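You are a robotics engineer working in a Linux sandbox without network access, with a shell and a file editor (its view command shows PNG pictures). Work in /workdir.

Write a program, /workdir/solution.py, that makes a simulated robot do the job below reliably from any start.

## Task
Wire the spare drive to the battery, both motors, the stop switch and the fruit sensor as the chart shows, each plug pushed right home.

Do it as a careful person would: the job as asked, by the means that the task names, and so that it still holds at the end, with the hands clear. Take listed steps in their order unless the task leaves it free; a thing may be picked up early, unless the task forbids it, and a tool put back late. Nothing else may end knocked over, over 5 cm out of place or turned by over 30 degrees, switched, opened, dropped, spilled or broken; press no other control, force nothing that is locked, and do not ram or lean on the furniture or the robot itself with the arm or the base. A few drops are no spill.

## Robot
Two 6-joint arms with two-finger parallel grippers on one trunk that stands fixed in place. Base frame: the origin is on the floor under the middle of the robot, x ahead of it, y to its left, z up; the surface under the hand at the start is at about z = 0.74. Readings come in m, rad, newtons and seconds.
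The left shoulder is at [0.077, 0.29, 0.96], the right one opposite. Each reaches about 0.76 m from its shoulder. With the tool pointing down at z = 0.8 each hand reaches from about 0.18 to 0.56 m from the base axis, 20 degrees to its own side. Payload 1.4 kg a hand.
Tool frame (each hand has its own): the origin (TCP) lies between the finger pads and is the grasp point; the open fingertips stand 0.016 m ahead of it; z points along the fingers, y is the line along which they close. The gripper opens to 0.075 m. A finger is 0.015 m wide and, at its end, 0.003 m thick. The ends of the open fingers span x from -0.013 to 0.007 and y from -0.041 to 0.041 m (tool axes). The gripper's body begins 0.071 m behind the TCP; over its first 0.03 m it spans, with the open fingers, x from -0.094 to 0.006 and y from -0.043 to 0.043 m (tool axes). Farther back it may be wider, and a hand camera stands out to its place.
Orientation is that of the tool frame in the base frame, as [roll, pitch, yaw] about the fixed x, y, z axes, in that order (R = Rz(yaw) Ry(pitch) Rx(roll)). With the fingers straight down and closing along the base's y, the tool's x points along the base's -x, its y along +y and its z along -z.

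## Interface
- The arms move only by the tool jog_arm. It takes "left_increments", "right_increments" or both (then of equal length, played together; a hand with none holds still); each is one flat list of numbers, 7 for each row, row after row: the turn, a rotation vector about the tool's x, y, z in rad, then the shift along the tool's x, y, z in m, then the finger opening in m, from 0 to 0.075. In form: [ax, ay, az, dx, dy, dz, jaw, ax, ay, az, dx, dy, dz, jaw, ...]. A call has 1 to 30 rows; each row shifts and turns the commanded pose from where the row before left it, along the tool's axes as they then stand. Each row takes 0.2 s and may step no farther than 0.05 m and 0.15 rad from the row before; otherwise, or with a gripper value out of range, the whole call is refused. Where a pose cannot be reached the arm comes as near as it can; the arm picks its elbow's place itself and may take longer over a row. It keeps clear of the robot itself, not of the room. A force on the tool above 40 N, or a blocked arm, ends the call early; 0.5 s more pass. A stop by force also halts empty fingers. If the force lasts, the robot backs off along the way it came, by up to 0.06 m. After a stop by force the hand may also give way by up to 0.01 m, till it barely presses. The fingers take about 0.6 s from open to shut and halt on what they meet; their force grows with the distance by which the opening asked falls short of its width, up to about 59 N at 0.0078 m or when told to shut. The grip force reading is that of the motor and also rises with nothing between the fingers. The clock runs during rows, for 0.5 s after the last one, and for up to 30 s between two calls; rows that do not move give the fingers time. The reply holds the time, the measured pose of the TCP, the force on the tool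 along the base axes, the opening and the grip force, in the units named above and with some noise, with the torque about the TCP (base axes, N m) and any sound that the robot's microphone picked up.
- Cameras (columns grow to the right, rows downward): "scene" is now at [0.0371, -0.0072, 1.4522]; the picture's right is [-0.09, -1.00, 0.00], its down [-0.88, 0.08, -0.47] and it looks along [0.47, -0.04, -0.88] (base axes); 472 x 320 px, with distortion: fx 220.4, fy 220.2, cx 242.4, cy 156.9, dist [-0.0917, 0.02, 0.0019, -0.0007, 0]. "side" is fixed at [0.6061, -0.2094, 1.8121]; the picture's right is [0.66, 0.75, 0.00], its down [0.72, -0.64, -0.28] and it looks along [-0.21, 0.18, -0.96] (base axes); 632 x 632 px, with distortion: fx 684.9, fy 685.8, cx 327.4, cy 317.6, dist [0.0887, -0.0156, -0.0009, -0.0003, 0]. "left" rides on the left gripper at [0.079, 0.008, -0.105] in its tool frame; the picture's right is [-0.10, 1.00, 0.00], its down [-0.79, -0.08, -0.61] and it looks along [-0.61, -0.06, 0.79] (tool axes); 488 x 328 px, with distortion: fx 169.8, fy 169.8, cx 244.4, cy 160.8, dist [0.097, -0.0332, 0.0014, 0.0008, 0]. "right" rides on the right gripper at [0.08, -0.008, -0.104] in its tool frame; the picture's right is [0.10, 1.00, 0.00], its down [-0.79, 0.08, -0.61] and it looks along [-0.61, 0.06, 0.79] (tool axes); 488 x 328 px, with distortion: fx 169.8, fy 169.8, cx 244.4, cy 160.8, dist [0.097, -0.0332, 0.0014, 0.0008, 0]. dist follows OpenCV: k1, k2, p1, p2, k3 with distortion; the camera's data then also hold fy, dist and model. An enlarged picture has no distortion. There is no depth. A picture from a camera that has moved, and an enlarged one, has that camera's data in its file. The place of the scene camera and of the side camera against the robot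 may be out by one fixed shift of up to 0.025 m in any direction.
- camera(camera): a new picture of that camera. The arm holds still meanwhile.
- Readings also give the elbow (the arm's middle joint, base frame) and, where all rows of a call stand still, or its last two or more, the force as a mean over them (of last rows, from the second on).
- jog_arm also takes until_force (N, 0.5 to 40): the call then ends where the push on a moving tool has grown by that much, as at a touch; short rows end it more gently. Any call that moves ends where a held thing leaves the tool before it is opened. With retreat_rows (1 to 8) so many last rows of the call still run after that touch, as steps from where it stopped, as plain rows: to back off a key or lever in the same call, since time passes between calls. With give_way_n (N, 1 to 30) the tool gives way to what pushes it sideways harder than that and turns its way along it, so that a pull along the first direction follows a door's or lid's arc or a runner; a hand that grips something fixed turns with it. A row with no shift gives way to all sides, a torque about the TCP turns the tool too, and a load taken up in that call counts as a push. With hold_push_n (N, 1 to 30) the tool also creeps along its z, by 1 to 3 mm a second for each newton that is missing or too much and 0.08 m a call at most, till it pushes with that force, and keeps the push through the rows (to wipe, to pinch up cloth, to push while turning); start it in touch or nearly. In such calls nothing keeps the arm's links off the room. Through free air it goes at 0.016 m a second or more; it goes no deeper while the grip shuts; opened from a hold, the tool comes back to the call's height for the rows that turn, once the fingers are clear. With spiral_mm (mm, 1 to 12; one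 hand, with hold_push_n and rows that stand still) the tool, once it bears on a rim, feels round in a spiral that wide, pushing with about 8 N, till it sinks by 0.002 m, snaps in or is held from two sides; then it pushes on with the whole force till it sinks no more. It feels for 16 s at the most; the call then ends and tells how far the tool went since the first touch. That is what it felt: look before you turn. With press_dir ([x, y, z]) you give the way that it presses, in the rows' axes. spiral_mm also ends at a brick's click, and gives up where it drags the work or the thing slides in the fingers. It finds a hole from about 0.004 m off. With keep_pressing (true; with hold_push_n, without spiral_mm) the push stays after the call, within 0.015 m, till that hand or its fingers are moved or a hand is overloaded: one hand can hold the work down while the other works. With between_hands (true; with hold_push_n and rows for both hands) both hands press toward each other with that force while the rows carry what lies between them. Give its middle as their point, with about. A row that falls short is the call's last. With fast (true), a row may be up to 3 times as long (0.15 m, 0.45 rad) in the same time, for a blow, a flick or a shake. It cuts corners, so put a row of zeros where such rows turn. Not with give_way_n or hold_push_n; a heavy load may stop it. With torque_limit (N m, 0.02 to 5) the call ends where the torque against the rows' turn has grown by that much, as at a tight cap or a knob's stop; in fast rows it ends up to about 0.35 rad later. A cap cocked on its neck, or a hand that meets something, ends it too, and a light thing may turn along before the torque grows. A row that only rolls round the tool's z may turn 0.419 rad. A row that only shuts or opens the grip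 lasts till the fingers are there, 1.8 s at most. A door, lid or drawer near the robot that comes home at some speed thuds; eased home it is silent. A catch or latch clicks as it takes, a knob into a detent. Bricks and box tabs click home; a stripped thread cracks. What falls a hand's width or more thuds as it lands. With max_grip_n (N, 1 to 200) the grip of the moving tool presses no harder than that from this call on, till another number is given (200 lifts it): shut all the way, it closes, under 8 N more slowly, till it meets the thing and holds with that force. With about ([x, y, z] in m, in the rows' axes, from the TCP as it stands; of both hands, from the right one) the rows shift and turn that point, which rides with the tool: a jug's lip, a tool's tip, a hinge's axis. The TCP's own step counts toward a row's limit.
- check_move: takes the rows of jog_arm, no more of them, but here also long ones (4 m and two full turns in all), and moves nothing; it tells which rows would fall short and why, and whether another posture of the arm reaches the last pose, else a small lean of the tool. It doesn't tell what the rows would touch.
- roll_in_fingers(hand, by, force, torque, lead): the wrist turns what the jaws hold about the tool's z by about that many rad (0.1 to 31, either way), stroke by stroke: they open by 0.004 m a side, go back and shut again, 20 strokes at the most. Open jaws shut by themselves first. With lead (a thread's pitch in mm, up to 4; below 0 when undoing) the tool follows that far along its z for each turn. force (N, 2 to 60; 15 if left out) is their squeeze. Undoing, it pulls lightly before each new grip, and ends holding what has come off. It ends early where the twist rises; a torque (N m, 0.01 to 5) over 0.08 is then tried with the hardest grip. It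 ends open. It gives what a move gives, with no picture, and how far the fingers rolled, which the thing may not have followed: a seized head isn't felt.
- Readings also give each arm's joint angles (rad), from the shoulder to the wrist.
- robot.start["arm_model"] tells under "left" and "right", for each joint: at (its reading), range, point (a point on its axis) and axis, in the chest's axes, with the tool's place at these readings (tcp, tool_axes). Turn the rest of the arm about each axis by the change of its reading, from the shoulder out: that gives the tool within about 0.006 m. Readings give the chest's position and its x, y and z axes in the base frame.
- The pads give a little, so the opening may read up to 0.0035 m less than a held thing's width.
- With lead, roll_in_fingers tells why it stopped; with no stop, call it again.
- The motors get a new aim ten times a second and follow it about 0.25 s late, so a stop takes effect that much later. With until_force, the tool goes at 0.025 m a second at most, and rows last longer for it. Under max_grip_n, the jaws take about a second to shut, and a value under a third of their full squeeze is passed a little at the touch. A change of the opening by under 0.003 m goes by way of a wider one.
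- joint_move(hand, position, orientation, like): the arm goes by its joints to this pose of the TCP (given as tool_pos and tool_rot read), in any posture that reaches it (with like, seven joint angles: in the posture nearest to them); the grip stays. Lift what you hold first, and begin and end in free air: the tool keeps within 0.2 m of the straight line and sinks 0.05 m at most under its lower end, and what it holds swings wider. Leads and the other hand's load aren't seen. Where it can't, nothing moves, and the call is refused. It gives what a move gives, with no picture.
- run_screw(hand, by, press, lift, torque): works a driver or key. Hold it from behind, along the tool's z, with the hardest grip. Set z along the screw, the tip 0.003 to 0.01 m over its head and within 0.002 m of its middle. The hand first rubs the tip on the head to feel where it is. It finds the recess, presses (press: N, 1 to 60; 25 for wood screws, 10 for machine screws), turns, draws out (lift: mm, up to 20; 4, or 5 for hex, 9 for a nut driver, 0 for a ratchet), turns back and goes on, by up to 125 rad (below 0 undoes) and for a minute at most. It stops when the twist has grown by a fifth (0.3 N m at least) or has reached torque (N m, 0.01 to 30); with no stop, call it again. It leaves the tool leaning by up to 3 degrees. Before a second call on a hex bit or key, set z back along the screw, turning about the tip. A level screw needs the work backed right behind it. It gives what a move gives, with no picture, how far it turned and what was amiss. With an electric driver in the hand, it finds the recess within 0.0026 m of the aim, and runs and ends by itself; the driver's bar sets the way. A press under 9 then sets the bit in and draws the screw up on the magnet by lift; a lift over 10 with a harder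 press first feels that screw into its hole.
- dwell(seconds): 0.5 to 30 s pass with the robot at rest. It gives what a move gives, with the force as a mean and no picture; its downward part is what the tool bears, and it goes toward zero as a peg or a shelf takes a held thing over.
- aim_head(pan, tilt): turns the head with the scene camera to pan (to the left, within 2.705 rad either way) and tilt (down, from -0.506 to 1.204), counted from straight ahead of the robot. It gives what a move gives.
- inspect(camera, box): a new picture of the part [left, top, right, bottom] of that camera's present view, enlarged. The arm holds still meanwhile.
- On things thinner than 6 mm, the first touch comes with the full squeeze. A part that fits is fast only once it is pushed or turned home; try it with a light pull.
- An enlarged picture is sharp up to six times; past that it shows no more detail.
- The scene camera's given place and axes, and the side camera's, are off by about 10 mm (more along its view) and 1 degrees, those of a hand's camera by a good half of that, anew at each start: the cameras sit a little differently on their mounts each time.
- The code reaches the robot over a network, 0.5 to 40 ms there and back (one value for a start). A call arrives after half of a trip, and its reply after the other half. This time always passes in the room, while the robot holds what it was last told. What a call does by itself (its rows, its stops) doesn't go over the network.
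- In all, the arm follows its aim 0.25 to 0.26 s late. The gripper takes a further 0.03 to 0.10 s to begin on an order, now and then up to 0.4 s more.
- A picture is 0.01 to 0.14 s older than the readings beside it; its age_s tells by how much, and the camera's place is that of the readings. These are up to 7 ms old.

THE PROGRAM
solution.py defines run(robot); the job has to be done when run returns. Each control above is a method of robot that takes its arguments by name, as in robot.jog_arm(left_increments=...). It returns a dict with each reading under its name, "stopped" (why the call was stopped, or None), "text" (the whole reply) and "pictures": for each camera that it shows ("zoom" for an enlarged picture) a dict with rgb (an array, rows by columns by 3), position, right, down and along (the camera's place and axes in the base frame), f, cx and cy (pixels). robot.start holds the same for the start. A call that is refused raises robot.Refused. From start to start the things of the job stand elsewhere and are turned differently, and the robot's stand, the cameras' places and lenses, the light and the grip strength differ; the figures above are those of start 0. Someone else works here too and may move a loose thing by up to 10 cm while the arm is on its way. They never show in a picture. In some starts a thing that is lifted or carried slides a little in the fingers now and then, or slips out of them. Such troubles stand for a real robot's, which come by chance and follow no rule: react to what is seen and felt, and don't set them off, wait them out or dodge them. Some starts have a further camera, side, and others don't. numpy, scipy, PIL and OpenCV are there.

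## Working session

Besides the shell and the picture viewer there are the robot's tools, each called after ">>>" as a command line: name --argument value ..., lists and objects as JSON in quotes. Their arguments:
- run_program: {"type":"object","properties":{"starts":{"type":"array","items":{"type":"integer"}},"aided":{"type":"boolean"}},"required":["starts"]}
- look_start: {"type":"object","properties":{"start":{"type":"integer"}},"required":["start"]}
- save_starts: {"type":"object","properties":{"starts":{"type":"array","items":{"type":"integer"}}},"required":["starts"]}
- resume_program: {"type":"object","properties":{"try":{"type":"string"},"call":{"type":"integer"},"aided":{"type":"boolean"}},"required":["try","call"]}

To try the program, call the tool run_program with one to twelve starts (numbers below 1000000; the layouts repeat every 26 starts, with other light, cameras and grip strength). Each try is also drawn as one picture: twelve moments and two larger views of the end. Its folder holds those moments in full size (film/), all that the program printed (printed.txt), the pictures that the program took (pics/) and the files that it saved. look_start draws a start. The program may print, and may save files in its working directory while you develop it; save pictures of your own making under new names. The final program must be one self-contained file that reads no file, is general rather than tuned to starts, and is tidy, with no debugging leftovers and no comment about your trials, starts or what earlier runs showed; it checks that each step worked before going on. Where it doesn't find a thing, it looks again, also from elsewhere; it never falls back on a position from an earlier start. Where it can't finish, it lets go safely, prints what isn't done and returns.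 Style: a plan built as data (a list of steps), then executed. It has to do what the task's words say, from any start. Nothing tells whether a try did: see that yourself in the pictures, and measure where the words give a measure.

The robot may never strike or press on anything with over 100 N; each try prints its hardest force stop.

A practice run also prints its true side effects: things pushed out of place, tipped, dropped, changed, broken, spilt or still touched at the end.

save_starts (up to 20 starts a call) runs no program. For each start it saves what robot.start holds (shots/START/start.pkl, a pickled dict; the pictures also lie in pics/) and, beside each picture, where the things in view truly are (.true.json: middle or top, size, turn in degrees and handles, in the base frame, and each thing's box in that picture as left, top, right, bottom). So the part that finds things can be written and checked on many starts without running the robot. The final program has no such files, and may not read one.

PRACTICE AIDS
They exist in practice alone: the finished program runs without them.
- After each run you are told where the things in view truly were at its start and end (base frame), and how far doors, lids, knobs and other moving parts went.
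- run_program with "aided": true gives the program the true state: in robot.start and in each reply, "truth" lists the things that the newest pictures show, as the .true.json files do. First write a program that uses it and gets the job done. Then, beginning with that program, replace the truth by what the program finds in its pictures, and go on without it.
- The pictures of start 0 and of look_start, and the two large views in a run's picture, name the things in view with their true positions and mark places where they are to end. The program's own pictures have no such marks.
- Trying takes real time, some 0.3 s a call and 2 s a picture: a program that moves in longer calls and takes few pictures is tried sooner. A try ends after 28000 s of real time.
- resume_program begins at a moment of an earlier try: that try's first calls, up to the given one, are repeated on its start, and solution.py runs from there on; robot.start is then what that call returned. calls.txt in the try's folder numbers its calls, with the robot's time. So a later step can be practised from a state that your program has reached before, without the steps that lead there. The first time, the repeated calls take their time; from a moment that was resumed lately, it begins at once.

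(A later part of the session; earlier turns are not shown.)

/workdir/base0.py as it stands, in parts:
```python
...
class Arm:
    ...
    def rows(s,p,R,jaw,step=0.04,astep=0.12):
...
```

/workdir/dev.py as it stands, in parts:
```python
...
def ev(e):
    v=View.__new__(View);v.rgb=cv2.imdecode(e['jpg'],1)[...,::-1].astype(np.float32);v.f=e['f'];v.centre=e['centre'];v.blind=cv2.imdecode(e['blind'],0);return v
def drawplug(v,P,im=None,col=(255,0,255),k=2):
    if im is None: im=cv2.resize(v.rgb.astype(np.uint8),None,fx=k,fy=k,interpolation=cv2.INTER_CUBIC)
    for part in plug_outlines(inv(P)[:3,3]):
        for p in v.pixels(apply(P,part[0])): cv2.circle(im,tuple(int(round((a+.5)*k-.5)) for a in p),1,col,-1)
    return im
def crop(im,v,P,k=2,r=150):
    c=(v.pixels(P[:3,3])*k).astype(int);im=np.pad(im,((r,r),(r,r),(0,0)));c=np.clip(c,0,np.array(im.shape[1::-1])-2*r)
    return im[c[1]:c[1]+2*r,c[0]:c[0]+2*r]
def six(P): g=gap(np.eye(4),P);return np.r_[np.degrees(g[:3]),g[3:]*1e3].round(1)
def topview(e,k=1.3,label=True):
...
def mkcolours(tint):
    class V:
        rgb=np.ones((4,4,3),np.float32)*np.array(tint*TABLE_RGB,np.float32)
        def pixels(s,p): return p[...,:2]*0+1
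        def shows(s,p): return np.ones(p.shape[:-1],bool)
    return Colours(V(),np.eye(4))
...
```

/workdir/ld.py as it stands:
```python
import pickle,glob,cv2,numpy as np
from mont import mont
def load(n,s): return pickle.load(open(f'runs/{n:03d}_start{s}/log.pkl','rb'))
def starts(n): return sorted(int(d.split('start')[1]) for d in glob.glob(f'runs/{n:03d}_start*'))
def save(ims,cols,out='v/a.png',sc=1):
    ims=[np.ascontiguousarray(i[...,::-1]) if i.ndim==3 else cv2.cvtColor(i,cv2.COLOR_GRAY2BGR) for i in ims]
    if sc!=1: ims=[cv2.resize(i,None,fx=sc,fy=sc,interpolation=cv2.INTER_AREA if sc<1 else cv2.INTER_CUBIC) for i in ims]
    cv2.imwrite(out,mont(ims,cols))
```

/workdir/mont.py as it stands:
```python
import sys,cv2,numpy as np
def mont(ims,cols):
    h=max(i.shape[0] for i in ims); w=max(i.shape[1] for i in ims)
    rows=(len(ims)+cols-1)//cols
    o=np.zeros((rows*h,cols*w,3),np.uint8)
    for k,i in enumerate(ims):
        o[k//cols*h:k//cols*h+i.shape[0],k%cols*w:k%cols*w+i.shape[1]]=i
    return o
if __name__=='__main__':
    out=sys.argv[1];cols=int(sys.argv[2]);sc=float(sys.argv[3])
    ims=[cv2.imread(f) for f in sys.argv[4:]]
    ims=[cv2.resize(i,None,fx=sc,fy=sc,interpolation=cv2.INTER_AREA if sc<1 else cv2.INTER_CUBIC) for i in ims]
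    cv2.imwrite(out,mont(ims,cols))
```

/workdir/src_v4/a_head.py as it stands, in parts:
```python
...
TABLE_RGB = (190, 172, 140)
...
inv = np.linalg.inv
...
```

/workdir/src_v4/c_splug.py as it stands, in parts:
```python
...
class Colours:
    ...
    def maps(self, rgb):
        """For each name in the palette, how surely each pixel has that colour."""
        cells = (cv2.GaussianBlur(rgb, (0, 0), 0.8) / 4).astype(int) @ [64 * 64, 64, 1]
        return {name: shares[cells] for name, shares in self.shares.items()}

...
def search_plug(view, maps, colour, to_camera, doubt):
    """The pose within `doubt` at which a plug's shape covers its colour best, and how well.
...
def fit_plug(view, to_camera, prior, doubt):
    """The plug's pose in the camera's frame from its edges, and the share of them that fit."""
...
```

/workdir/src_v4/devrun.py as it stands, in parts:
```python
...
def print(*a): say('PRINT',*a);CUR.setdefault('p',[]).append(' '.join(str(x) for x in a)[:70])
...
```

```bash
cd /workdir && cat dev.py | head -80; cat lg.sh; grep -n "weak find\|survey\|MOVE\|PRINT" runs/027_start31/log.txt | cut -c1-170 | sed -n 1,90p
```

```text
import glob,pickle,time
exec(''.join(open(f).read() for f in sorted(glob.glob('/workdir/src/[a-h]_*.py'))))
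from ld import *
np.set_printoptions(precision=4, suppress=True, linewidth=170)
def mkview(p):
    p=dict(p)
    if 'dist' in p:
        K=np.array([[p['f'],0,p['cx']],[0,p['fy'],p['cy']],[0,0,1]]);K2=K.copy();K2[1,1]=K[0,0]
        v0=cv2.undistort(np.full(p['rgb'].shape[:2],255,np.uint8),K,np.array(p['dist']),None,K2)
        p['rgb']=cv2.undistort(p['rgb'],K,np.array(p['dist']),None,K2)
        v=View(p);v.blind[cv2.erode(v0,np.ones((9,9)))<255]=1;return v
    return View(p)
def toolpose(st,side): return pose(Rotation.from_euler('xyz',st[side+'_tool_rot']).as_matrix(),st[side+'_tool_pos'])
def maskfingers(v,jaw,mount):
    parts=[[(x,s*(jaw/2+y),z) for x,y,z in [(.007,0,.016),(-.005,0,.016),(.007,.003,.016),(.008,.008,-.01),(.008,0,-.07),(-.07,0,-.06),(.008,.032,-.065),(-.07,.032,-.065)]] for s in(1,-1)]
    parts.append([(x,y,z) for x in(-.09,.008) for y in(-.07,.07) for z in(-.06,-.12)])
    for p in parts: v.mask_out(apply(inv(mount),p),0.02)
def drawrow(v,T):
    im=v.rgb.astype(np.uint8).copy();im[v.blind>0]//=2
    for p in v.pixels(apply(inv(T),sight_outlines(v,T,.002).points)): cv2.circle(im,tuple(int(round(a)) for a in p),0,(255,0,255),-1)
    for s in SOCKETS.values():
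        p=v.pixels(apply(inv(T),s.place));cv2.circle(im,tuple(int(round(a)) for a in p),1,(0,255,0),-1)
    return im
def rdeg(A,B): return np.degrees(Rotation.from_matrix(A[:3,:3]@B[:3,:3].T).as_rotvec()).round(1)
def ev(e):
    v=View.__new__(View);v.rgb=cv2.imdecode(e['jpg'],1)[...,::-1].astype(np.float32);v.f=e['f'];v.centre=e['centre'];v.blind=cv2.imdecode(e['blind'],0);return v
def drawplug(v,P,im=None,col=(255,0,255),k=2):
    if im is None: im=cv2.resize(v.rgb.astype(np.uint8),None,fx=k,fy=k,interpolation=cv2.INTER_CUBIC)
    for part in plug_outlines(inv(P)[:3,3]):
        for p in v.pixels(apply(P,part[0])): cv2.circle(im,tuple(int(round((a+.5)*k-.5)) for a in p),1,col,-1)
    return im
def crop(im,v,P,k=2,r=150):
    c=(v.pixels(P[:3,3])*k).astype(int);im=np.pad(im,((r,r),(r,r),(0,0)));c=np.clip(c,0,np.array(im.shape[1::-1])-2*r)
    return im[c[1]:c[1]+2*r,c[0]:c[0]+2*r]
def six(P): g=gap(np.eye(4),P);return np.r_[np.degrees(g[:3]),g[3:]*1e3].round(1)
def topview(e,k=1.3,label=True):
    X=np.arange(0.06,-0.28,-0.001/k);Y=np.arange(0.6,-0.6,-0.001/k);im=np.zeros((len(X),len(Y),3),np.uint8)
    vs=[ev(v) for v in e['views']]
    for v,cols in zip(vs[::-1],np.array_split(np.arange(len(Y)),len(vs))):
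        P=np.stack(np.broadcast_arrays(X[:,None],Y[cols][None],0.008),-1);im[:,cols]=sample(v.rgb,v.pixels(apply(inv(e['place']),P)))
    px=lambda p:(int((0.6-p[1])*1000*k),int((0.06-p[0])*1000*k))
    for c,P,cov in e['loose']:
        q=apply(P,[(.015,.011,0),(.028,0,0),(.015,-.011,0),(-.015,-.011,0),(-.015,.011,0)]);cv2.polylines(im,[np.array([px(p) for p in q])],True,(255,0,255),1)
    if label: cv2.putText(im,str(e["n"]),(5,20),0,.7,(255,255,255),2)
    return im
def mkcolours(tint):
    class V:
        rgb=np.ones((4,4,3),np.float32)*np.array(tint*TABLE_RGB,np.float32)
        def pixels(s,p): return p[...,:2]*0+1
        def shows(s,p): return np.ones(p.shape[:-1],bool)
    return Colours(V(),np.eye(4))
def resurvey(e,C):
    found=[]
    for v,strip in zip(e['views'],STRIPS):
        v=ev(v);found+=spot_plugs(v,e['place'],C.maps(v.rgb),strip)
    return found
def getleads(e): return {k:(cv2.imdecode(v,0)/255).astype(np.float32) for k,v in e['leads'].items()}
def mksurvey(e): return Survey([Plug(*p) for p in e['loose']],e['gaps'],getleads(e))
#!/bin/bash
grep -v "  pin\|  push\|relaxed\|weak find\|   plug \|gripped\|   width\|heard: snap" runs/$(printf %03d $1)_start$2/log.txt | sed 's/Trying again: //;s/(the readings are.*//;s/  */ /g' | cut -c1-150 | sed -n "${3:-1,100}p"
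3:2 survey t=93 cpu=12 []  10 
4:3 MOVE call 89 insert left red [   6   -5   90 -170  392    8] cov [] grasp 0.0 -> POWER port [ -90 -120  100] [   0  -74 -120  520]
21:20 survey t=154 cpu=15 [0.4]  9 
22:21 MOVE call 130 insert left red [   3   -3   86 -148  490    8] cov [] grasp 0.0 -> battery [  90 -110  320] None
38:37 survey t=195 cpu=18 [0.4, -0.7]  8 
39:38 MOVE call 164 insert left blue [ -9 -10  91 -49  66   8] cov [] grasp 1.5 -> X port [ -90 -130  -20] [   0 -398 -120  480]
56:55 survey t=257 cpu=20 [0.4, 0.6, -0.6]  7 
57:56 MOVE call 206 insert left blue [  -8  -10   69 -124  427    8] cov [14] grasp 0.0 -> X motor [  75 -110  200] None
73:72 survey t=304 cpu=23 [0.4, 0.3, 0.7, -0.6]  6 
74:73 MOVE call 246 lay_down left green [-10  -8  72   0 439   7] cov [] grasp 2.0 -> None [ -15 -120  100] [  58  496 -150  520]
81:80 survey t=345 cpu=25 [0.4, 0.3, 0.7, -0.5]  6 
82:81 MOVE call 270 lay_down right green [   6  -11  -34 -130   85    8] cov [] grasp 2.2 -> None [ -90 -150 -520] [   0  492 -140   10]
87:86 PRINT Trying again: stopped in row 1 (right hand): the force on the tool passed its limit at 40 N (the readings are from after the stop); the commanded pose is now 
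88:87 survey t=373 cpu=27 [0.4, 0.4, -0.2, -0.5]  6 
89:88 MOVE call 290 lay_down right green [   8  -10  -35 -118   84    8] cov [24] grasp 2.2 -> None [ -90 -150 -520] [   0  490 -140   10]
96:95 survey t=420 cpu=29 [0.4, 0.4, 0.7, -0.5]  6 
97:96 MOVE call 317 insert right yellow [  -9   -5  -98 -195 -399    8] cov [] grasp 0.0 -> Y port [  90 -130  -20] [   0 -208 -100 -500]
114:113 survey t=482 cpu=32 [0.4, 0.4, 0.7, -0.3, -0.5]  4 MISSING
115:114 MOVE call 360 insert right yellow [   2  -14  -90  -95 -423    8] cov [] grasp 1.5 -> Y motor [ -75  -80 -240] None
131:130 survey t=524 cpu=34 [0.4, 0.4, 0.7, -0.7, -0.2, -0.5]  3 MISSING
132:131 MOVE call 394 insert right white [ -10    2  -82 -115 -387    8] cov [] grasp 0.8 -> STOP port [  90 -110  -80] [   0 -388 -100 -480]
151:150     weak find 133 white 0.36 0.00 False
152:151     weak find 134 white 0.36 0.00 False
153:152 survey t=579 cpu=37 [0.4, 0.4, 0.7, -0.5, -0.2, -0.5] {'STOP port'} 3 MISSING
154:153 MOVE call 436 insert right white [  -8    1  -74 -116 -435    8] cov [] grasp 1.2 -> STOP port [  90 -110  -80] [   0 -434 -100 -480]
159:158 PRINT Trying again: stopped in row 3 (right hand): the force on the tool passed its limit at 40 N (the readings are from after the stop); the commanded pose is no
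160:159     weak find 146 white 0.36 0.00 False
161:160     weak find 147 white 0.36 0.00 False
162:161 survey t=599 cpu=39 [0.4, 0.4, 0.7, -0.5, -0.2, -0.5] {'STOP port'} 3 MISSING
163:162 MOVE call 451 insert right white [  -9    0  -74 -116 -435    8] cov [] grasp 1.5 -> STOP port [  90 -110  -80] [   0 -434 -100 -480]
181:180     weak find 166 white 0.37 0.00 False
182:181     weak find 167 white 0.36 0.00 False
183:182 survey t=650 cpu=41 [0.4, 0.4, 0.7, -0.2, -0.2, -0.5] {'STOP port'} 3 MISSING
184:183 MOVE call 489 insert right white [  -5   -1  -90  -86 -424    8] cov [] grasp 0.0 -> STOP port [  90 -110  -80] [   0 -424 -100 -480]
202:201     weak find 186 white 0.38 0.00 False
203:202     weak find 187 white 0.36 0.00 False
204:203 survey t=703 cpu=44 [0.4, 0.4, 0.8, 0.1, -0.1, -0.5] {'STOP port'} 3 MISSING
205:204 MOVE call 529 insert right white [  -7    1  -93  -49 -405    8] cov [] grasp 0.0 -> STOP port [  90 -110  -80] [   0 -406 -100 -480]
223:222 survey t=756 cpu=46 [0.4, 0.2, 0.4, 0.7, 0.0, -0.1, -0.5]  3 
224:223 MOVE call 567 insert right white [ -12   -4  -60  -90 -366    8] cov [] grasp 0.0 -> stop switch [ -75 -110 -300] None
240:239     weak find 230 white 0.43 1.00 True
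241:240 survey t=798 cpu=49 [0.4, 0.3, 0.4, 0.7, 0.1, -0.1, -0.5, -0.3]  2 
242:241 MOVE call 604 insert right green [   7   -7  -85 -148 -514    7] cov [] grasp 0.0 -> SENSOR port [  90 -110 -140] [   0 -410 -110 -520]
260:259     weak find 251 white 0.44 1.00 True
261:260 survey t=856 cpu=52 [0.4, 0.2, 0.4, 0.4, 0.7, 0.2, 0.0, -0.5, -0.3]  1 
262:261 MOVE call 647 insert right green [   7   -9  -84 -132 -463    8] cov [] grasp 0.0 -> fruit sensor [ -90 -110 -380] None
278:277     weak find 272 white 0.45 1.00 True
279:278 survey t=898 cpu=54 [0.4, 0.3, 0.4, 0.4, 0.7, 0.3, 0.0, -0.5, -0.7, -0.3]  0 
280:279 PRINT All ten plugs are home.
```

```bash
cd /workdir && cat > t36.py <<'EOF'
from dev import *
import sys
L=pickle.load(open('runs/027_start31/log.pkl','rb'))
ims=[]
for i in (133,134,187,230):
    e=L[i];v=ev(e);C=mkcolours(e['tint']);maps=C.maps(v.rgb)
    finds=[search_plug(v,maps,e['colour'],e['guess'],e['doubt']*[1,p,1,1,1,1]) for p in (1,.15)]
    P,s=finds[0];F,sh=fit_plug(v,P,e['guess'],e['doubt'])
    print(i,v.f,[round(f[1],2) for f in finds],sh,six(inv(e['guess'])@F),e['tint'])
    k=4
    a=crop(drawplug(v,F,k=k),v,F,k=k,r=170)
    m=np.stack([maps['white'],maps['table'],maps['black']],-1)*255
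    b=crop(cv2.resize(m.astype(np.uint8),None,fx=k,fy=k),v,F,k=k,r=170)
    ims.append(np.vstack([a,b]))
cv2.imwrite('v/a.png',np.hstack(ims)[...,::-1])
EOF
python t36.py
```

```text
133 780.7 [np.float32(0.36), np.float32(0.36)] 0.8173076923076923 [-13.   -0.1   0.6   1.9  -0.8   0. ] [1.2526 1.2694 1.3418]
134 1455.2 [np.float32(0.36), np.float32(0.36)] 0.7307692307692307 [-12.5  -0.2   1.    1.5  -1.3   0. ] [1.2526 1.2694 1.3418]
187 1455.2 [np.float32(0.36), np.float32(0.35)] 0.7307692307692307 [-12.9  -0.1   1.    1.9  -1.3   0. ] [1.2526 1.2694 1.3418]
230 740.7 [np.float32(0.43), np.float32(0.43)] 1.0 [ 1.5  0.2  0.3  2.3 -0.2  0. ] [1.2526 1.2694 1.3418]
```

View /workdir/v/a.png

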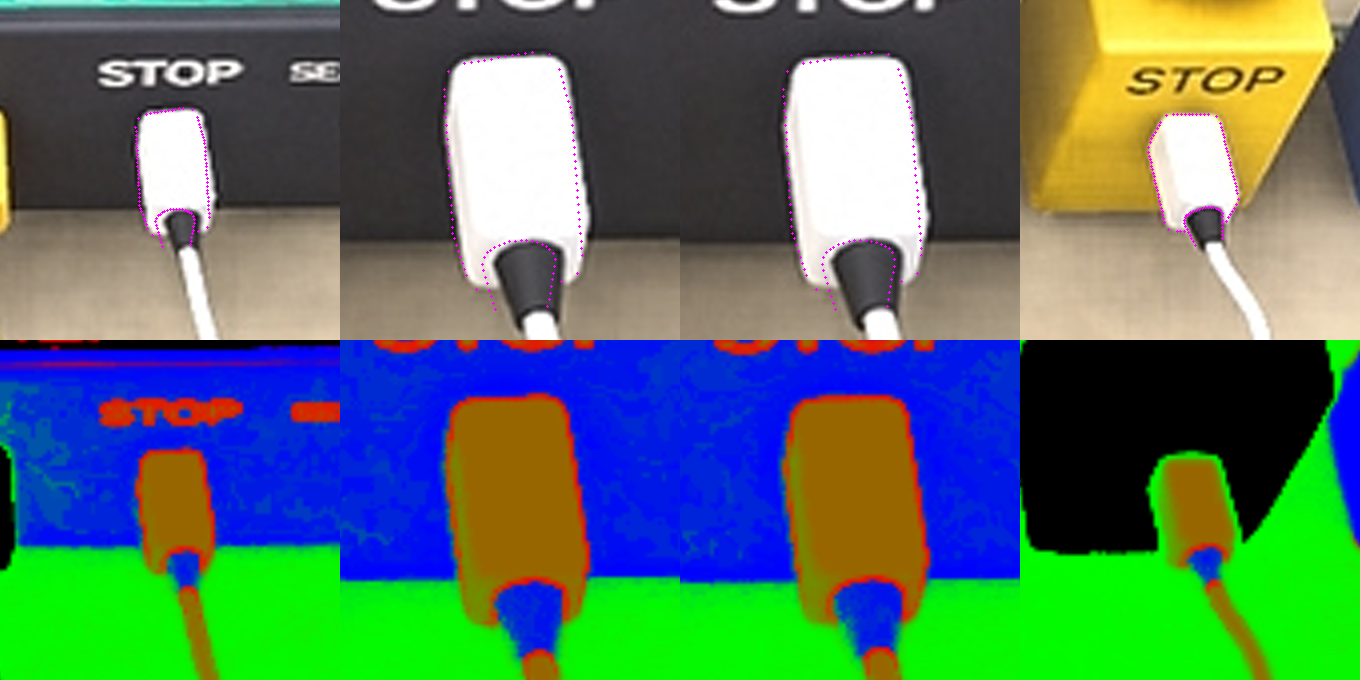

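```bash
cd /workdir && grep -h "weak find" runs/02[67]_*/log.txt | awk '{print $5,$6,$7,$8}' | sort -k4,4 -k2,2n | awk '$4=="False" || $2<0.45' | uniq -c | column -c 200
cat > t37.py <<'EOF'
from dev import *
for f in sorted(glob.glob('runs/02[67]_*/log.pkl')):
    L=pickle.load(open(f,'rb'));S=[e for e in L if e['k']=='survey'];e=S[-1]
    im=topview(e,1,False).astype(np.float32)[100:310,30:-30]
    t=e['tint']*TABLE_RGB
    b=cv2.medianBlur(im.astype(np.uint8),21).astype(np.float32)
    H=[x for x in L if x['k']=='plug' and not np.allclose(x['tint'],e['tint'])]
    print(f[5:16],t.round(),np.percentile(b[...,2]/t[2],[1,99,100]).round(2),np.unique(np.array([(x['tint']*TABLE_RGB).round() for x in H]),axis=0).tolist())
EOF
python t37.py
```

```text
026_start11 [162. 153. 127.] [0.78 1.14 1.15] [[141.0, 130.0, 105.0], [158.0, 142.0, 113.0]]
026_start12 [180. 155. 121.] [0.75 1.12 1.14] [[160.0, 141.0, 111.0], [185.0, 164.0, 129.0]]
026_start13 [204. 181. 148.] [0.78 1.14 1.16] [[169.0, 159.0, 133.0], [184.0, 167.0, 139.0]]
026_start14 [175. 156. 122.] [0.75 1.17 1.2 ] [[171.0, 159.0, 127.0], [200.0, 180.0, 142.0]]
026_start15 [210. 194. 166.] [0.78 1.16 1.19] [[181.0, 168.0, 142.0], [200.0, 188.0, 158.0]]
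026_start16 [183. 168. 141.] [0.78 1.13 1.15] [[178.0, 155.0, 127.0], [180.0, 169.0, 141.0]]
026_start17 [215. 164. 118.] [0.72 1.14 1.16] [[175.0, 158.0, 124.0], [176.0, 158.0, 126.0]]
026_start18 [176. 153. 115.] [0.77 1.15 1.17] [[147.0, 127.0, 95.0], [160.0, 139.0, 105.0]]
026_start19 [193. 180. 153.] [0.76 1.14 1.16] [[198.0, 179.0, 147.0], [200.0, 175.0, 139.0]]
026_start9/ [175. 168. 146.] [0.79 1.11 1.13] [[159.0, 157.0, 143.0], [160.0, 157.0, 144.0]]
027_start20 [201. 180. 137.] [0.78 1.19 1.2 ] [[167.0, 149.0, 112.0], [187.0, 169.0, 130.0]]
027_start21 [180. 166. 138.] [0.75 1.12 1.13] [[161.0, 150.0, 123.0], [165.0, 150.0, 123.0]]
027_start22 [201. 178. 145.] [0.79 1.11 1.13] [[173.0, 160.0, 133.0], [182.0, 167.0, 133.0]]
027_start23 [194. 175. 143.] [0.78 1.13 1.15] [[160.0, 150.0, 123.0], [180.0, 163.0, 134.0]]
027_start24 [179. 171. 149.] [0.79 1.15 1.16] [[169.0, 163.0, 142.0], [179.0, 168.0, 143.0]]
027_start25 [169. 162. 138.] [0.77 1.15 1.16] [[150.0, 143.0, 124.0], [159.0, 153.0, 128.0]]
027_start26 [172. 150. 119.] [0.76 1.17 1.19] [[169.0, 154.0, 120.0], [172.0, 153.0, 119.0]]
027_start28 [238. 188. 136.] [0.77 1.16 1.18] [[196.0, 178.0, 139.0], [203.0, 173.0, 130.0]]
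027_start31 [238. 218. 188.] [0.8  1.11 1.13] [[215.0, 198.0, 169.0], [236.0, 216.0, 185.0]]bash: column: command not found
```

```bash
cd /workdir && grep "weak find" runs/02[67]_*/log.txt | sed 's/runs.0//;s/.log.txt:[0-9]*//' | awk '$8=="False" || $6<0.42 {print $1,$4,$5,$6,$7,$8}' | paste - - - 
```

```text
27_start21 55 blue -0.00 0.00 False	27_start21 56 blue -0.00 0.00 False	27_start21 65 blue -0.00 0.00 False
27_start21 66 blue -0.00 0.00 False	27_start21 75 blue 0.00 0.00 False	27_start21 76 blue -0.00 0.00 False
27_start23 147 white -0.00 0.00 False	27_start23 148 white -0.00 0.00 False	27_start24 38 blue -0.00 0.00 False
27_start24 39 blue 0.08 0.00 False	27_start24 45 blue -0.00 0.00 False	27_start24 46 blue 0.06 0.00 False
27_start24 51 blue -0.00 0.00 False	27_start24 52 blue 0.07 0.00 False	27_start24 59 blue -0.00 0.00 False
27_start24 60 blue 0.06 0.00 False	27_start24 65 blue -0.00 0.00 False	27_start24 66 blue 0.06 0.00 False
27_start24 75 blue -0.00 0.00 False	27_start24 76 blue 0.07 0.00 False	27_start28 84 yellow -0.00 0.00 False
27_start28 85 yellow 0.06 0.00 False	27_start28 202 white -0.00 0.00 False	27_start28 203 white -0.00 0.00 False
27_start31 133 white 0.36 0.00 False	27_start31 134 white 0.36 0.00 False	27_start31 146 white 0.36 0.00 False
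27_start31 147 white 0.36 0.00 False	27_start31 166 white 0.37 0.00 False	27_start31 167 white 0.36 0.00 False
27_start31 186 white 0.38 0.00 False	27_start31 187 white 0.36 0.00 False	
```

```bash
cd /workdir && ls shots | tr '\n' ' '; cat ld.py; cat > t38.py <<'EOF'
from dev import *
import os
for s in sorted(map(int,os.listdir('shots'))):
    st=pickle.load(open(f'shots/{s}/start.pkl','rb'))
    im=st['pictures']['scene']['rgb'].astype(int)
    m=(im[...,0]>im[...,2]+15)&(im[...,0]<im[...,2]*2.2)&(im[...,1]>im[...,2])&(im.sum(-1)>300)
    print(s,np.median(im[130:230,60:420][m[130:230,60:420]],axis=0),end=' | ')
EOF
python t38.py
```

```text
0 1 10 11 12 13 14 15 16 17 18 19 2 20 21 22 23 24 25 3 4 5 6 7 8 9 import pickle,glob,cv2,numpy as np
from mont import mont
def load(n,s): return pickle.load(open(f'runs/{n:03d}_start{s}/log.pkl','rb'))
def starts(n): return sorted(int(d.split('start')[1]) for d in glob.glob(f'runs/{n:03d}_start*'))
def save(ims,cols,out='v/a.png',sc=1):
    ims=[np.ascontiguousarray(i[...,::-1]) if i.ndim==3 else cv2.cvtColor(i,cv2.COLOR_GRAY2BGR) for i in ims]
    if sc!=1: ims=[cv2.resize(i,None,fx=sc,fy=sc,interpolation=cv2.INTER_AREA if sc<1 else cv2.INTER_CUBIC) for i in ims]
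    cv2.imwrite(out,mont(ims,cols))
0 [151. 141. 120.] | 1 [157. 150. 131.] | 2 [173. 157. 128.] | 3 [200. 181. 145.] | 4 [205. 188. 151.] | 5 [215. 195. 155.] | 6 [186. 170. 142.] | 7 [188. 171. 136.] | 8 [166. 156. 135.] | 9 [175. 168. 144.] | 10 [196. 180. 149.] | 11 [159. 150. 125.] | 12 [169. 147. 114.] | 13 [196. 175. 143.] | 14 [160. 145. 112.] | 15 [194. 180. 153.] | 16 [179. 166. 138.] | 17 [199. 154. 114.] | 18 [173. 151. 113.] | 19 [199. 186. 158.] | 20 [189. 172. 133.] | 21 [158. 147. 121.] | 22 [196. 175. 141.] | 23 [191. 174. 141.] | 24 [164. 157. 135.] | 25 [158. 152. 128.] | 
```

>>> save_starts --starts '[1000,1001,1002,1003,1004,1005,1006,1007,1008,1009,1010,1011,1012,1013,1014,1015,1016,1017,1018,1019]'

```text
shots/1000: start.pkl, pics/000_scene.true.json, pics/000_right.true.json, pics/000_left.true.json, pics/000_side.true.json
shots/1001: start.pkl, pics/000_scene.true.json, pics/000_right.true.json, pics/000_left.true.json, pics/000_side.true.json
shots/1002: start.pkl, pics/000_scene.true.json, pics/000_right.true.json, pics/000_left.true.json, pics/000_side.true.json
shots/1003: start.pkl, pics/000_scene.true.json, pics/000_right.true.json, pics/000_left.true.json, pics/000_side.true.json
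shots/1004: start.pkl, pics/000_scene.true.json, pics/000_right.true.json, pics/000_left.true.json, pics/000_side.true.json
shots/1005: start.pkl, pics/000_scene.true.json, pics/000_right.true.json, pics/000_left.true.json, pics/000_side.true.json
shots/1006: start.pkl, pics/000_scene.true.json, pics/000_right.true.json, pics/000_left.true.json, pics/000_side.true.json
shots/1007: start.pkl, pics/000_scene.true.json, pics/000_right.true.json, pics/000_left.true.json, pics/000_side.true.json
shots/1008: start.pkl, pics/000_scene.true.json, pics/000_right.true.json, pics/000_left.true.json, pics/000_side.true.json
shots/1009: start.pkl, pics/000_scene.true.json, pics/000_right.true.json, pics/000_left.true.json, pics/000_side.true.json
shots/1010: start.pkl, pics/000_scene.true.json, pics/000_right.true.json, pics/000_left.true.json, pics/000_side.true.json
shots/1011: start.pkl, pics/000_scene.true.json, pics/000_right.true.json, pics/000_left.true.json, pics/000_side.true.json
shots/1012: start.pkl, pics/000_scene.true.json, pics/000_right.true.json, pics/000_left.true.json, pics/000_side.true.json
shots/1013: start.pkl, pics/000_scene.true.json, pics/000_right.true.json, pics/000_left.true.json, pics/000_side.true.json
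shots/1014: start.pkl, pics/000_scene.true.json, pics/000_right.true.json, pics/000_left.true.json, pics/000_side.true.json
shots/1015: start.pkl, pics/000_scene.true.json, pics/000_right.true.json, pics/000_left.true.json, pics/000_side.true.json
shots/1016: start.pkl, pics/000_scene.true.json, pics/000_right.true.json, pics/000_left.true.json, pics/000_side.true.json
shots/1017: start.pkl, pics/000_scene.true.json, pics/000_right.true.json, pics/000_left.true.json, pics/000_side.true.json
shots/1018: start.pkl, pics/000_scene.true.json, pics/000_right.true.json, pics/000_left.true.json, pics/000_side.true.json
shots/1019: start.pkl, pics/000_scene.true.json, pics/000_right.true.json, pics/000_left.true.json, pics/000_side.true.json
```

>>> save_starts --starts '[1020,1021,1022,1023,1024,1025,1026,1027,1028,1029,1030,1031,1032,1033,1034,1035,1036,1037,1038,1039]'

```text
shots/1020: start.pkl, pics/000_scene.true.json, pics/000_right.true.json, pics/000_left.true.json, pics/000_side.true.json
shots/1021: start.pkl, pics/000_scene.true.json, pics/000_right.true.json, pics/000_left.true.json, pics/000_side.true.json
shots/1022: start.pkl, pics/000_scene.true.json, pics/000_right.true.json, pics/000_left.true.json, pics/000_side.true.json
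shots/1023: start.pkl, pics/000_scene.true.json, pics/000_right.true.json, pics/000_left.true.json, pics/000_side.true.json
shots/1024: start.pkl, pics/000_scene.true.json, pics/000_right.true.json, pics/000_left.true.json, pics/000_side.true.json
shots/1025: start.pkl, pics/000_scene.true.json, pics/000_right.true.json, pics/000_left.true.json, pics/000_side.true.json
shots/1026: start.pkl, pics/000_scene.true.json, pics/000_right.true.json, pics/000_left.true.json, pics/000_side.true.json
shots/1027: start.pkl, pics/000_scene.true.json, pics/000_right.true.json, pics/000_left.true.json, pics/000_side.true.json
shots/1028: start.pkl, pics/000_scene.true.json, pics/000_right.true.json, pics/000_left.true.json, pics/000_side.true.json
shots/1029: start.pkl, pics/000_scene.true.json, pics/000_right.true.json, pics/000_left.true.json, pics/000_side.true.json
shots/1030: start.pkl, pics/000_scene.true.json, pics/000_right.true.json, pics/000_left.true.json, pics/000_side.true.json
shots/1031: start.pkl, pics/000_scene.true.json, pics/000_right.true.json, pics/000_left.true.json, pics/000_side.true.json
shots/1032: start.pkl, pics/000_scene.true.json, pics/000_right.true.json, pics/000_left.true.json, pics/000_side.true.json
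shots/1033: start.pkl, pics/000_scene.true.json, pics/000_right.true.json, pics/000_left.true.json, pics/000_side.true.json
shots/1034: start.pkl, pics/000_scene.true.json, pics/000_right.true.json, pics/000_left.true.json, pics/000_side.true.json
shots/1035: start.pkl, pics/000_scene.true.json, pics/000_right.true.json, pics/000_left.true.json, pics/000_side.true.json
shots/1036: start.pkl, pics/000_scene.true.json, pics/000_right.true.json, pics/000_left.true.json, pics/000_side.true.json
shots/1037: start.pkl, pics/000_scene.true.json, pics/000_right.true.json, pics/000_left.true.json, pics/000_side.true.json
shots/1038: start.pkl, pics/000_scene.true.json, pics/000_right.true.json, pics/000_left.true.json, pics/000_side.true.json
shots/1039: start.pkl, pics/000_scene.true.json, pics/000_right.true.json, pics/000_left.true.json, pics/000_side.true.json
```

```bash
cd /workdir && cat > t38.py <<'EOF'
from dev import *
import os
ims=[];rows=[]
for s in range(1000,1040):
    st=pickle.load(open(f'shots/{s}/start.pkl','rb'));r=[]
    for cam in('scene','left','right'):
        im=st['pictures'][cam]['rgb'].astype(int)
        box=(slice(130,230),slice(60,420)) if cam=='scene' else (slice(100,260),slice(100,400))
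        m=(im[...,0]>im[...,2]+5)&(im[...,0]<im[...,2]*2.4)&(im[...,1]>im[...,2])&(im.sum(-1)>250)
        r.append(np.median(im[box][m[box]],axis=0).astype(int).tolist())
    rows.append((sum(r[0]),s,r,st['pictures']['scene']['rgb']))
rows.sort(key=lambda r:r[0])
for r in rows[:4]+rows[-6:]: print(r[1],r[1]%26,r[2])
ratio=sorted(rows,key=lambda r:r[2][0][0]/r[2][0][2])
for r in ratio[:3]+ratio[-3:]: print('tint',r[1],r[1]%26,r[2])
print('hands',np.array([r[2][1:] for r in rows]).reshape(-1,3).min(0),np.array([r[2][1:] for r in rows]).reshape(-1,3).max(0))
save([r[3] for r in rows[:2]+rows[-2:]+ratio[:1]+ratio[-1:]],3)
EOF
python t38.py
```

```text
1016 2 [[140, 130, 111], [185, 168, 142], [146, 140, 122]]
1030 16 [[164, 144, 113], [191, 172, 139], [166, 150, 119]]
1034 20 [[152, 144, 125], [158, 149, 127], [185, 176, 149]]
1005 17 [[162, 146, 118], [176, 163, 134], [161, 148, 120]]
1006 18 [[196, 178, 147], [195, 177, 146], [254, 244, 201]]
1025 11 [[196, 179, 157], [205, 183, 151], [171, 162, 142]]
1008 20 [[201, 190, 163], [215, 204, 173], [225, 210, 176]]
1020 6 [[208, 191, 156], [253, 239, 197], [182, 166, 133]]
1018 4 [[206, 193, 161], [235, 214, 172], [211, 198, 165]]
1024 10 [[229, 217, 182], [232, 241, 219], [187, 196, 170]]
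tint 1011 23 [[155, 144, 130], [153, 145, 129], [164, 156, 138]]
tint 1021 7 [[167, 160, 140], [173, 163, 141], [189, 177, 153]]
tint 1034 20 [[152, 144, 125], [158, 149, 127], [185, 176, 149]]
tint 1001 13 [[190, 166, 131], [224, 191, 147], [184, 163, 132]]
tint 1030 16 [[164, 144, 113], [191, 172, 139], [166, 150, 119]]
tint 1010 22 [[196, 167, 129], [193, 171, 140], [180, 162, 132]]
hands [146 140 110] [254 244 219]
```

View /workdir/v/a.png

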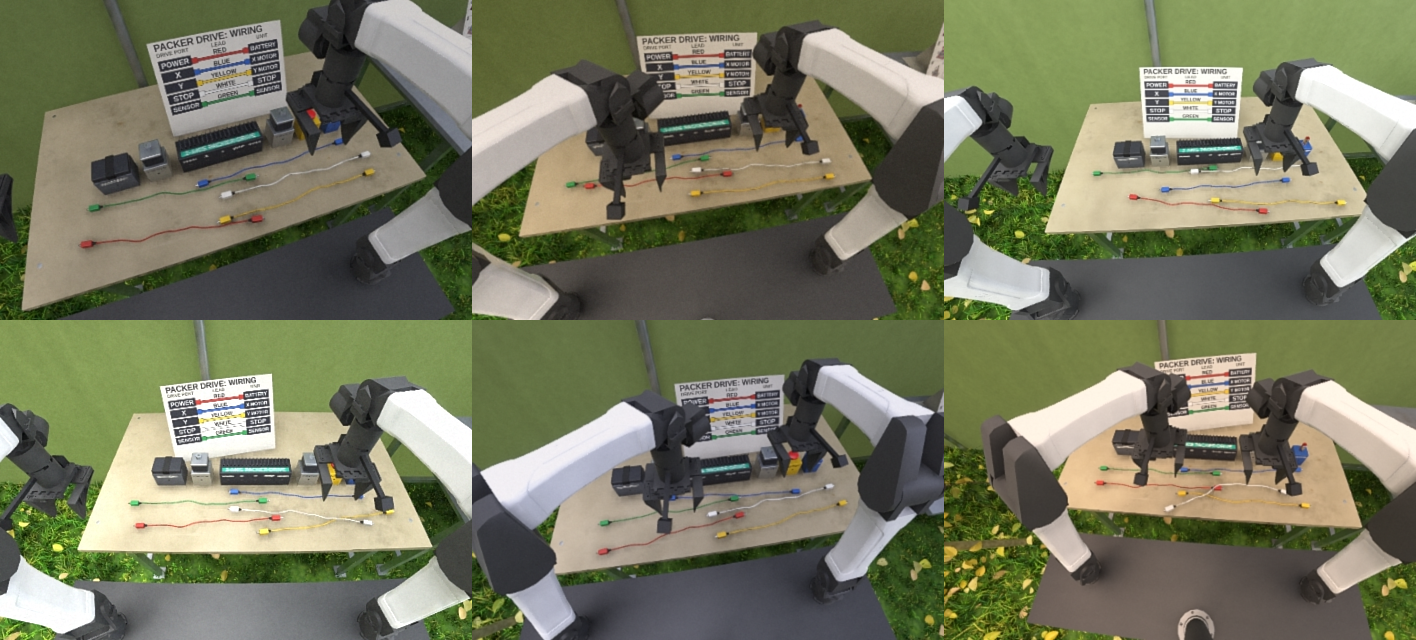

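```bash
cd /workdir && grep -n "" runs/027_start28/log.txt | sed -n 70,112p | cut -d: -f2- | grep -v "   push\|  pin [\[c]" | cut -c1-260; echo; grep -m2 "body" runs/027_start24/log.txt | cut -c1-400; grep -h -m3 -i "in reach" runs/*/printed.txt | cut -c1-300 | sort | uniq -c | sort -rn | head -5; grep -h -i "check_move" exp*.py | head -3
```

```text
69    gripped 0.015 [-103.3  397.8   20.2]
70    pin held [ 0.8 -1.1  1.6 -1.2 -0.7 -0.8]
71    pin face [-26.7   0.9   0.6] -> [-26.6   0.7  -0. ] 3
72    pin held [ 0.4 -0.2  2.5 -1.5 -1.  -0.3]
79    TEXT heard: snap
80    relaxed [-3.6 -2.3  3.4]
81 survey t=359 cpu=26 [0.7, 0.4, -0.7, -0.6]  6 
82 MOVE call 280 lay_down right green [  11  -18  -91 -108  -50    8] cov [] grasp 2.5 -> None [ -90  -80 -480] [ -58 -108  -80   50]
83    plug [   1.5   -3.3  -92.3 -107.5  -54.1    5.8] tool z 87.1
84    plug [   3.    -5.7  -92.  -107.4  -53.9    6.2] tool z 49.8
85    plug [   3.1   -5.   -92.1 -107.4  -53.4    6.9] tool z 35.4
86    width 0.0154
87    gripped 0.0154 [-110.3  -47.6   20.6]
88    aloft F [-1.4 -1.8 -4.4]
89 survey t=401 cpu=28 [0.6, 0.3, -0.5, -0.3]  6 
90 MOVE call 303 insert right yellow [   2    6  -89 -184 -418    8] cov [] grasp 0.0 -> Y port [  60 -120   60] [  -8 -426 -140 -440]
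91    plug [  -1.4   -0.3  -90.2 -184.7 -420.4    8.8] tool z 91.3
92    plug [  -1.2   -0.1  -89.9 -183.4 -418.5   10.4] tool z 53.3
93    plug [  -0.7   -0.3  -89.6 -183.3 -418.2   10.5] tool z 39.3
94    width 0.015
95    gripped 0.015 [-183.4 -408.8   23.5]
96    aloft F [1.1 0.2 1.4]
97    pin held [-0.2  0.5 -0.5 -0.8  0.3 -0.5]
98    TEXT heard: thud
99    TEXT stopped in row 3 (right hand): the force on the tool passed its limit at 64 N (the readings are from after the stop); the commanded pose is now the measured one
100 PRINT Trying again: stopped in row 3 (right hand): the force on the tool passed its limit at 64 N (the readings are from after the stop); the commanded pose is now the measured one.
101     weak find 84 yellow -0.00 0.00 False
102     weak find 85 yellow 0.06 0.00 False
103 survey t=439 cpu=32 [0.6, 0.3, -0.5, -0.3] {'Y port'} 6 
104 MOVE call 327 insert right yellow [  -1    4  -82 -148 -375    8] cov [] grasp 0.0 -> Y port [ 90 -90  60] [   0   18 -140 -460]
105    plug [  -1.5    0.1  -82.7 -147.9 -376.5    8.2] tool z 93.0
106    plug [  -0.7    0.5  -82.5 -147.6 -376.2    9.7] tool z 52.0
107    plug [  -0.1   -0.2  -82.3 -147.8 -376.1   10. ] tool z 39.5
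108    width 0.015
109    gripped 0.015 [-148.9 -367.2   22.9]
110    aloft F [-0.8  1.9 -3.4]
111    pin held [ 0.4 -0.5 -0.9 -0.6  0.5 -0.4]

50    TEXT left hand out of reach, approached as far as the arm can: row 28 (row 28: the arm would meet the robot's body; short by 0.03 m and 0.0 rad)
57    TEXT left hand out of reach, approached as far as the arm can: row 1 (row 1: the arm would meet the robot's body; short by 0.006 m and 0.017 rad)
      4 every row is in reach
      1 [-0.84, 0.22, 2.66, -0.56, 1.65, 0.08] every row is in reach
      1 [-0.8, -0.18, 2.7, -0.24, 1.63, 0.09] every row is in reach
      1 [-0.78, -0.3, 2.68, -0.15, 1.63, 0.09] every row is in reach
                r=robot.check_move(left_increments=[float(v) for v in (*gap(cur,T),0.03)])
    print(robot.check_move(left_increments=[0,0,0,0,0,.01,.075])['text'])
```

```bash
cd /workdir && grep -h -i "reach" runs/*/printed.txt | grep -v "every row" | sed 's/^\[[^]]*\] //' | sed 's/[0-9.]\+/N/g' | cut -c1-260 | sort | uniq -c | sort -rn | head -8; cat t30.py; python t30.py 27 28 97 98; ls runs/027_start28/pics | wc -l; sed -n 318,326p runs/027_start28/calls.txt | cut -c1-150
```

```text
      3 right hand would fall short: row N (row N: the arm would meet the robot's body; short by N m and N rad; no clear posture reaches the last pose from here; it does with the tool turned by [-N, N, -N] rad about the base axes)
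      1 right hand out of reach, approached as far as the arm can: row N (row N: the arm would meet the robot's body; short by N m and N rad)
import sys
from dev import *
run,s=int(sys.argv[1]),sys.argv[2]
L=pickle.load(open('runs/%03d_start%s/log.pkl'%(run,s),'rb'))
P=[e for e in L if e['k']=='plays'][0]['plays']
st=[e for e in L if e['k']=='start'][0]['start']
ch={x:Chain(st,x) for x in('left','right')}
for n in map(int,sys.argv[3:]):
  print('--',n)
  for p in P:
    if n-int(1)<=p[0]<=n:
        _,call,side,mot,lead,cmds,k=p[:7];c=ch[side]
        if len(p)<8: continue
        end=np.array(p[-1][0])[JOINTS]
        last=cmds[-1] if len(cmds) else mot+lead
        print(p[0],call,side,len(cmds),'from',mot.round(2),'lead',lead.round(3),'\n    cmd',last.round(2),'err',(last-end).round(3),'F',p[-1][1],'w',p[-1][3],'tool',c.tool(end)[:3,3].round(3),p[-1][4],k)
-- 97
96 313 right 4 from [-0.53  0.4   2.49 -0.17  2.17  0.94] lead [-0.006  0.019  0.011 -0.01  -0.016 -0.009] 
    cmd [-0.37  0.24  2.25  0.3   2.24  1.12] err [ 0.008 -0.014 -0.016  0.027  0.014  0.017] F [-1.3, -1.2, -2.1] w 0.015 tool [ 0.347 -0.489  0.829]  {}
96 314 right 19 from [-0.38  0.25  2.27  0.27  2.23  1.1 ] lead [ 0.006 -0.017 -0.015  0.021  0.013  0.013] 
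    cmd [-0.72 -0.3   1.61  0.24  1.56  0.01] err [-0.015 -0.004 -0.003  0.006 -0.023 -0.009] F [1.1, 0.2, 1.4] w 0.015 tool [ 0.367 -0.565  1.293]  {}
97 316 right 23 from [-0.71 -0.3   1.61  0.24  1.58  0.02] lead [-0.008 -0.013 -0.003  0.006 -0.018 -0.008] 
    cmd [ 0.68  0.31  2.24 -0.02  1.97  0.58] err [ 0.012  0.007 -0.011 -0.018 -0.003  0.013] F [-1.4, -6.7, 0.6] w 0.015 tool [ 0.389 -0.096  0.824]  {}
-- 98
97 316 right 23 from [-0.71 -0.3   1.61  0.24  1.58  0.02] lead [-0.008 -0.013 -0.003  0.006 -0.018 -0.008] 
    cmd [ 0.68  0.31  2.24 -0.02  1.97  0.58] err [ 0.012  0.007 -0.011 -0.018 -0.003  0.013] F [-1.4, -6.7, 0.6] w 0.015 tool [ 0.389 -0.096  0.824]  {}
98 318 right 2 from [ 0.67  0.31  2.25 -0.01  1.98  0.57] lead [ 0.008  0.013 -0.01  -0.015 -0.003  0.011] 
    cmd [ 0.6   0.5   2.17 -0.16  1.95  0.51] err [-0.04   0.128 -0.064 -0.129 -0.048 -0.022] F [0.5, 0.3, -1.2] w 0.0 tool [ 0.399 -0.105  0.81 ]  {}
596
318 430.2 s inspect
319 431.3 s jog_arm
320 432.6 s jog_arm
321 434.0 s jog_arm
322 439.1 s jog_arm
323 439.2 s inspect
324 439.2 s inspect
325 439.2 s inspect
326 439.3 s inspect
```

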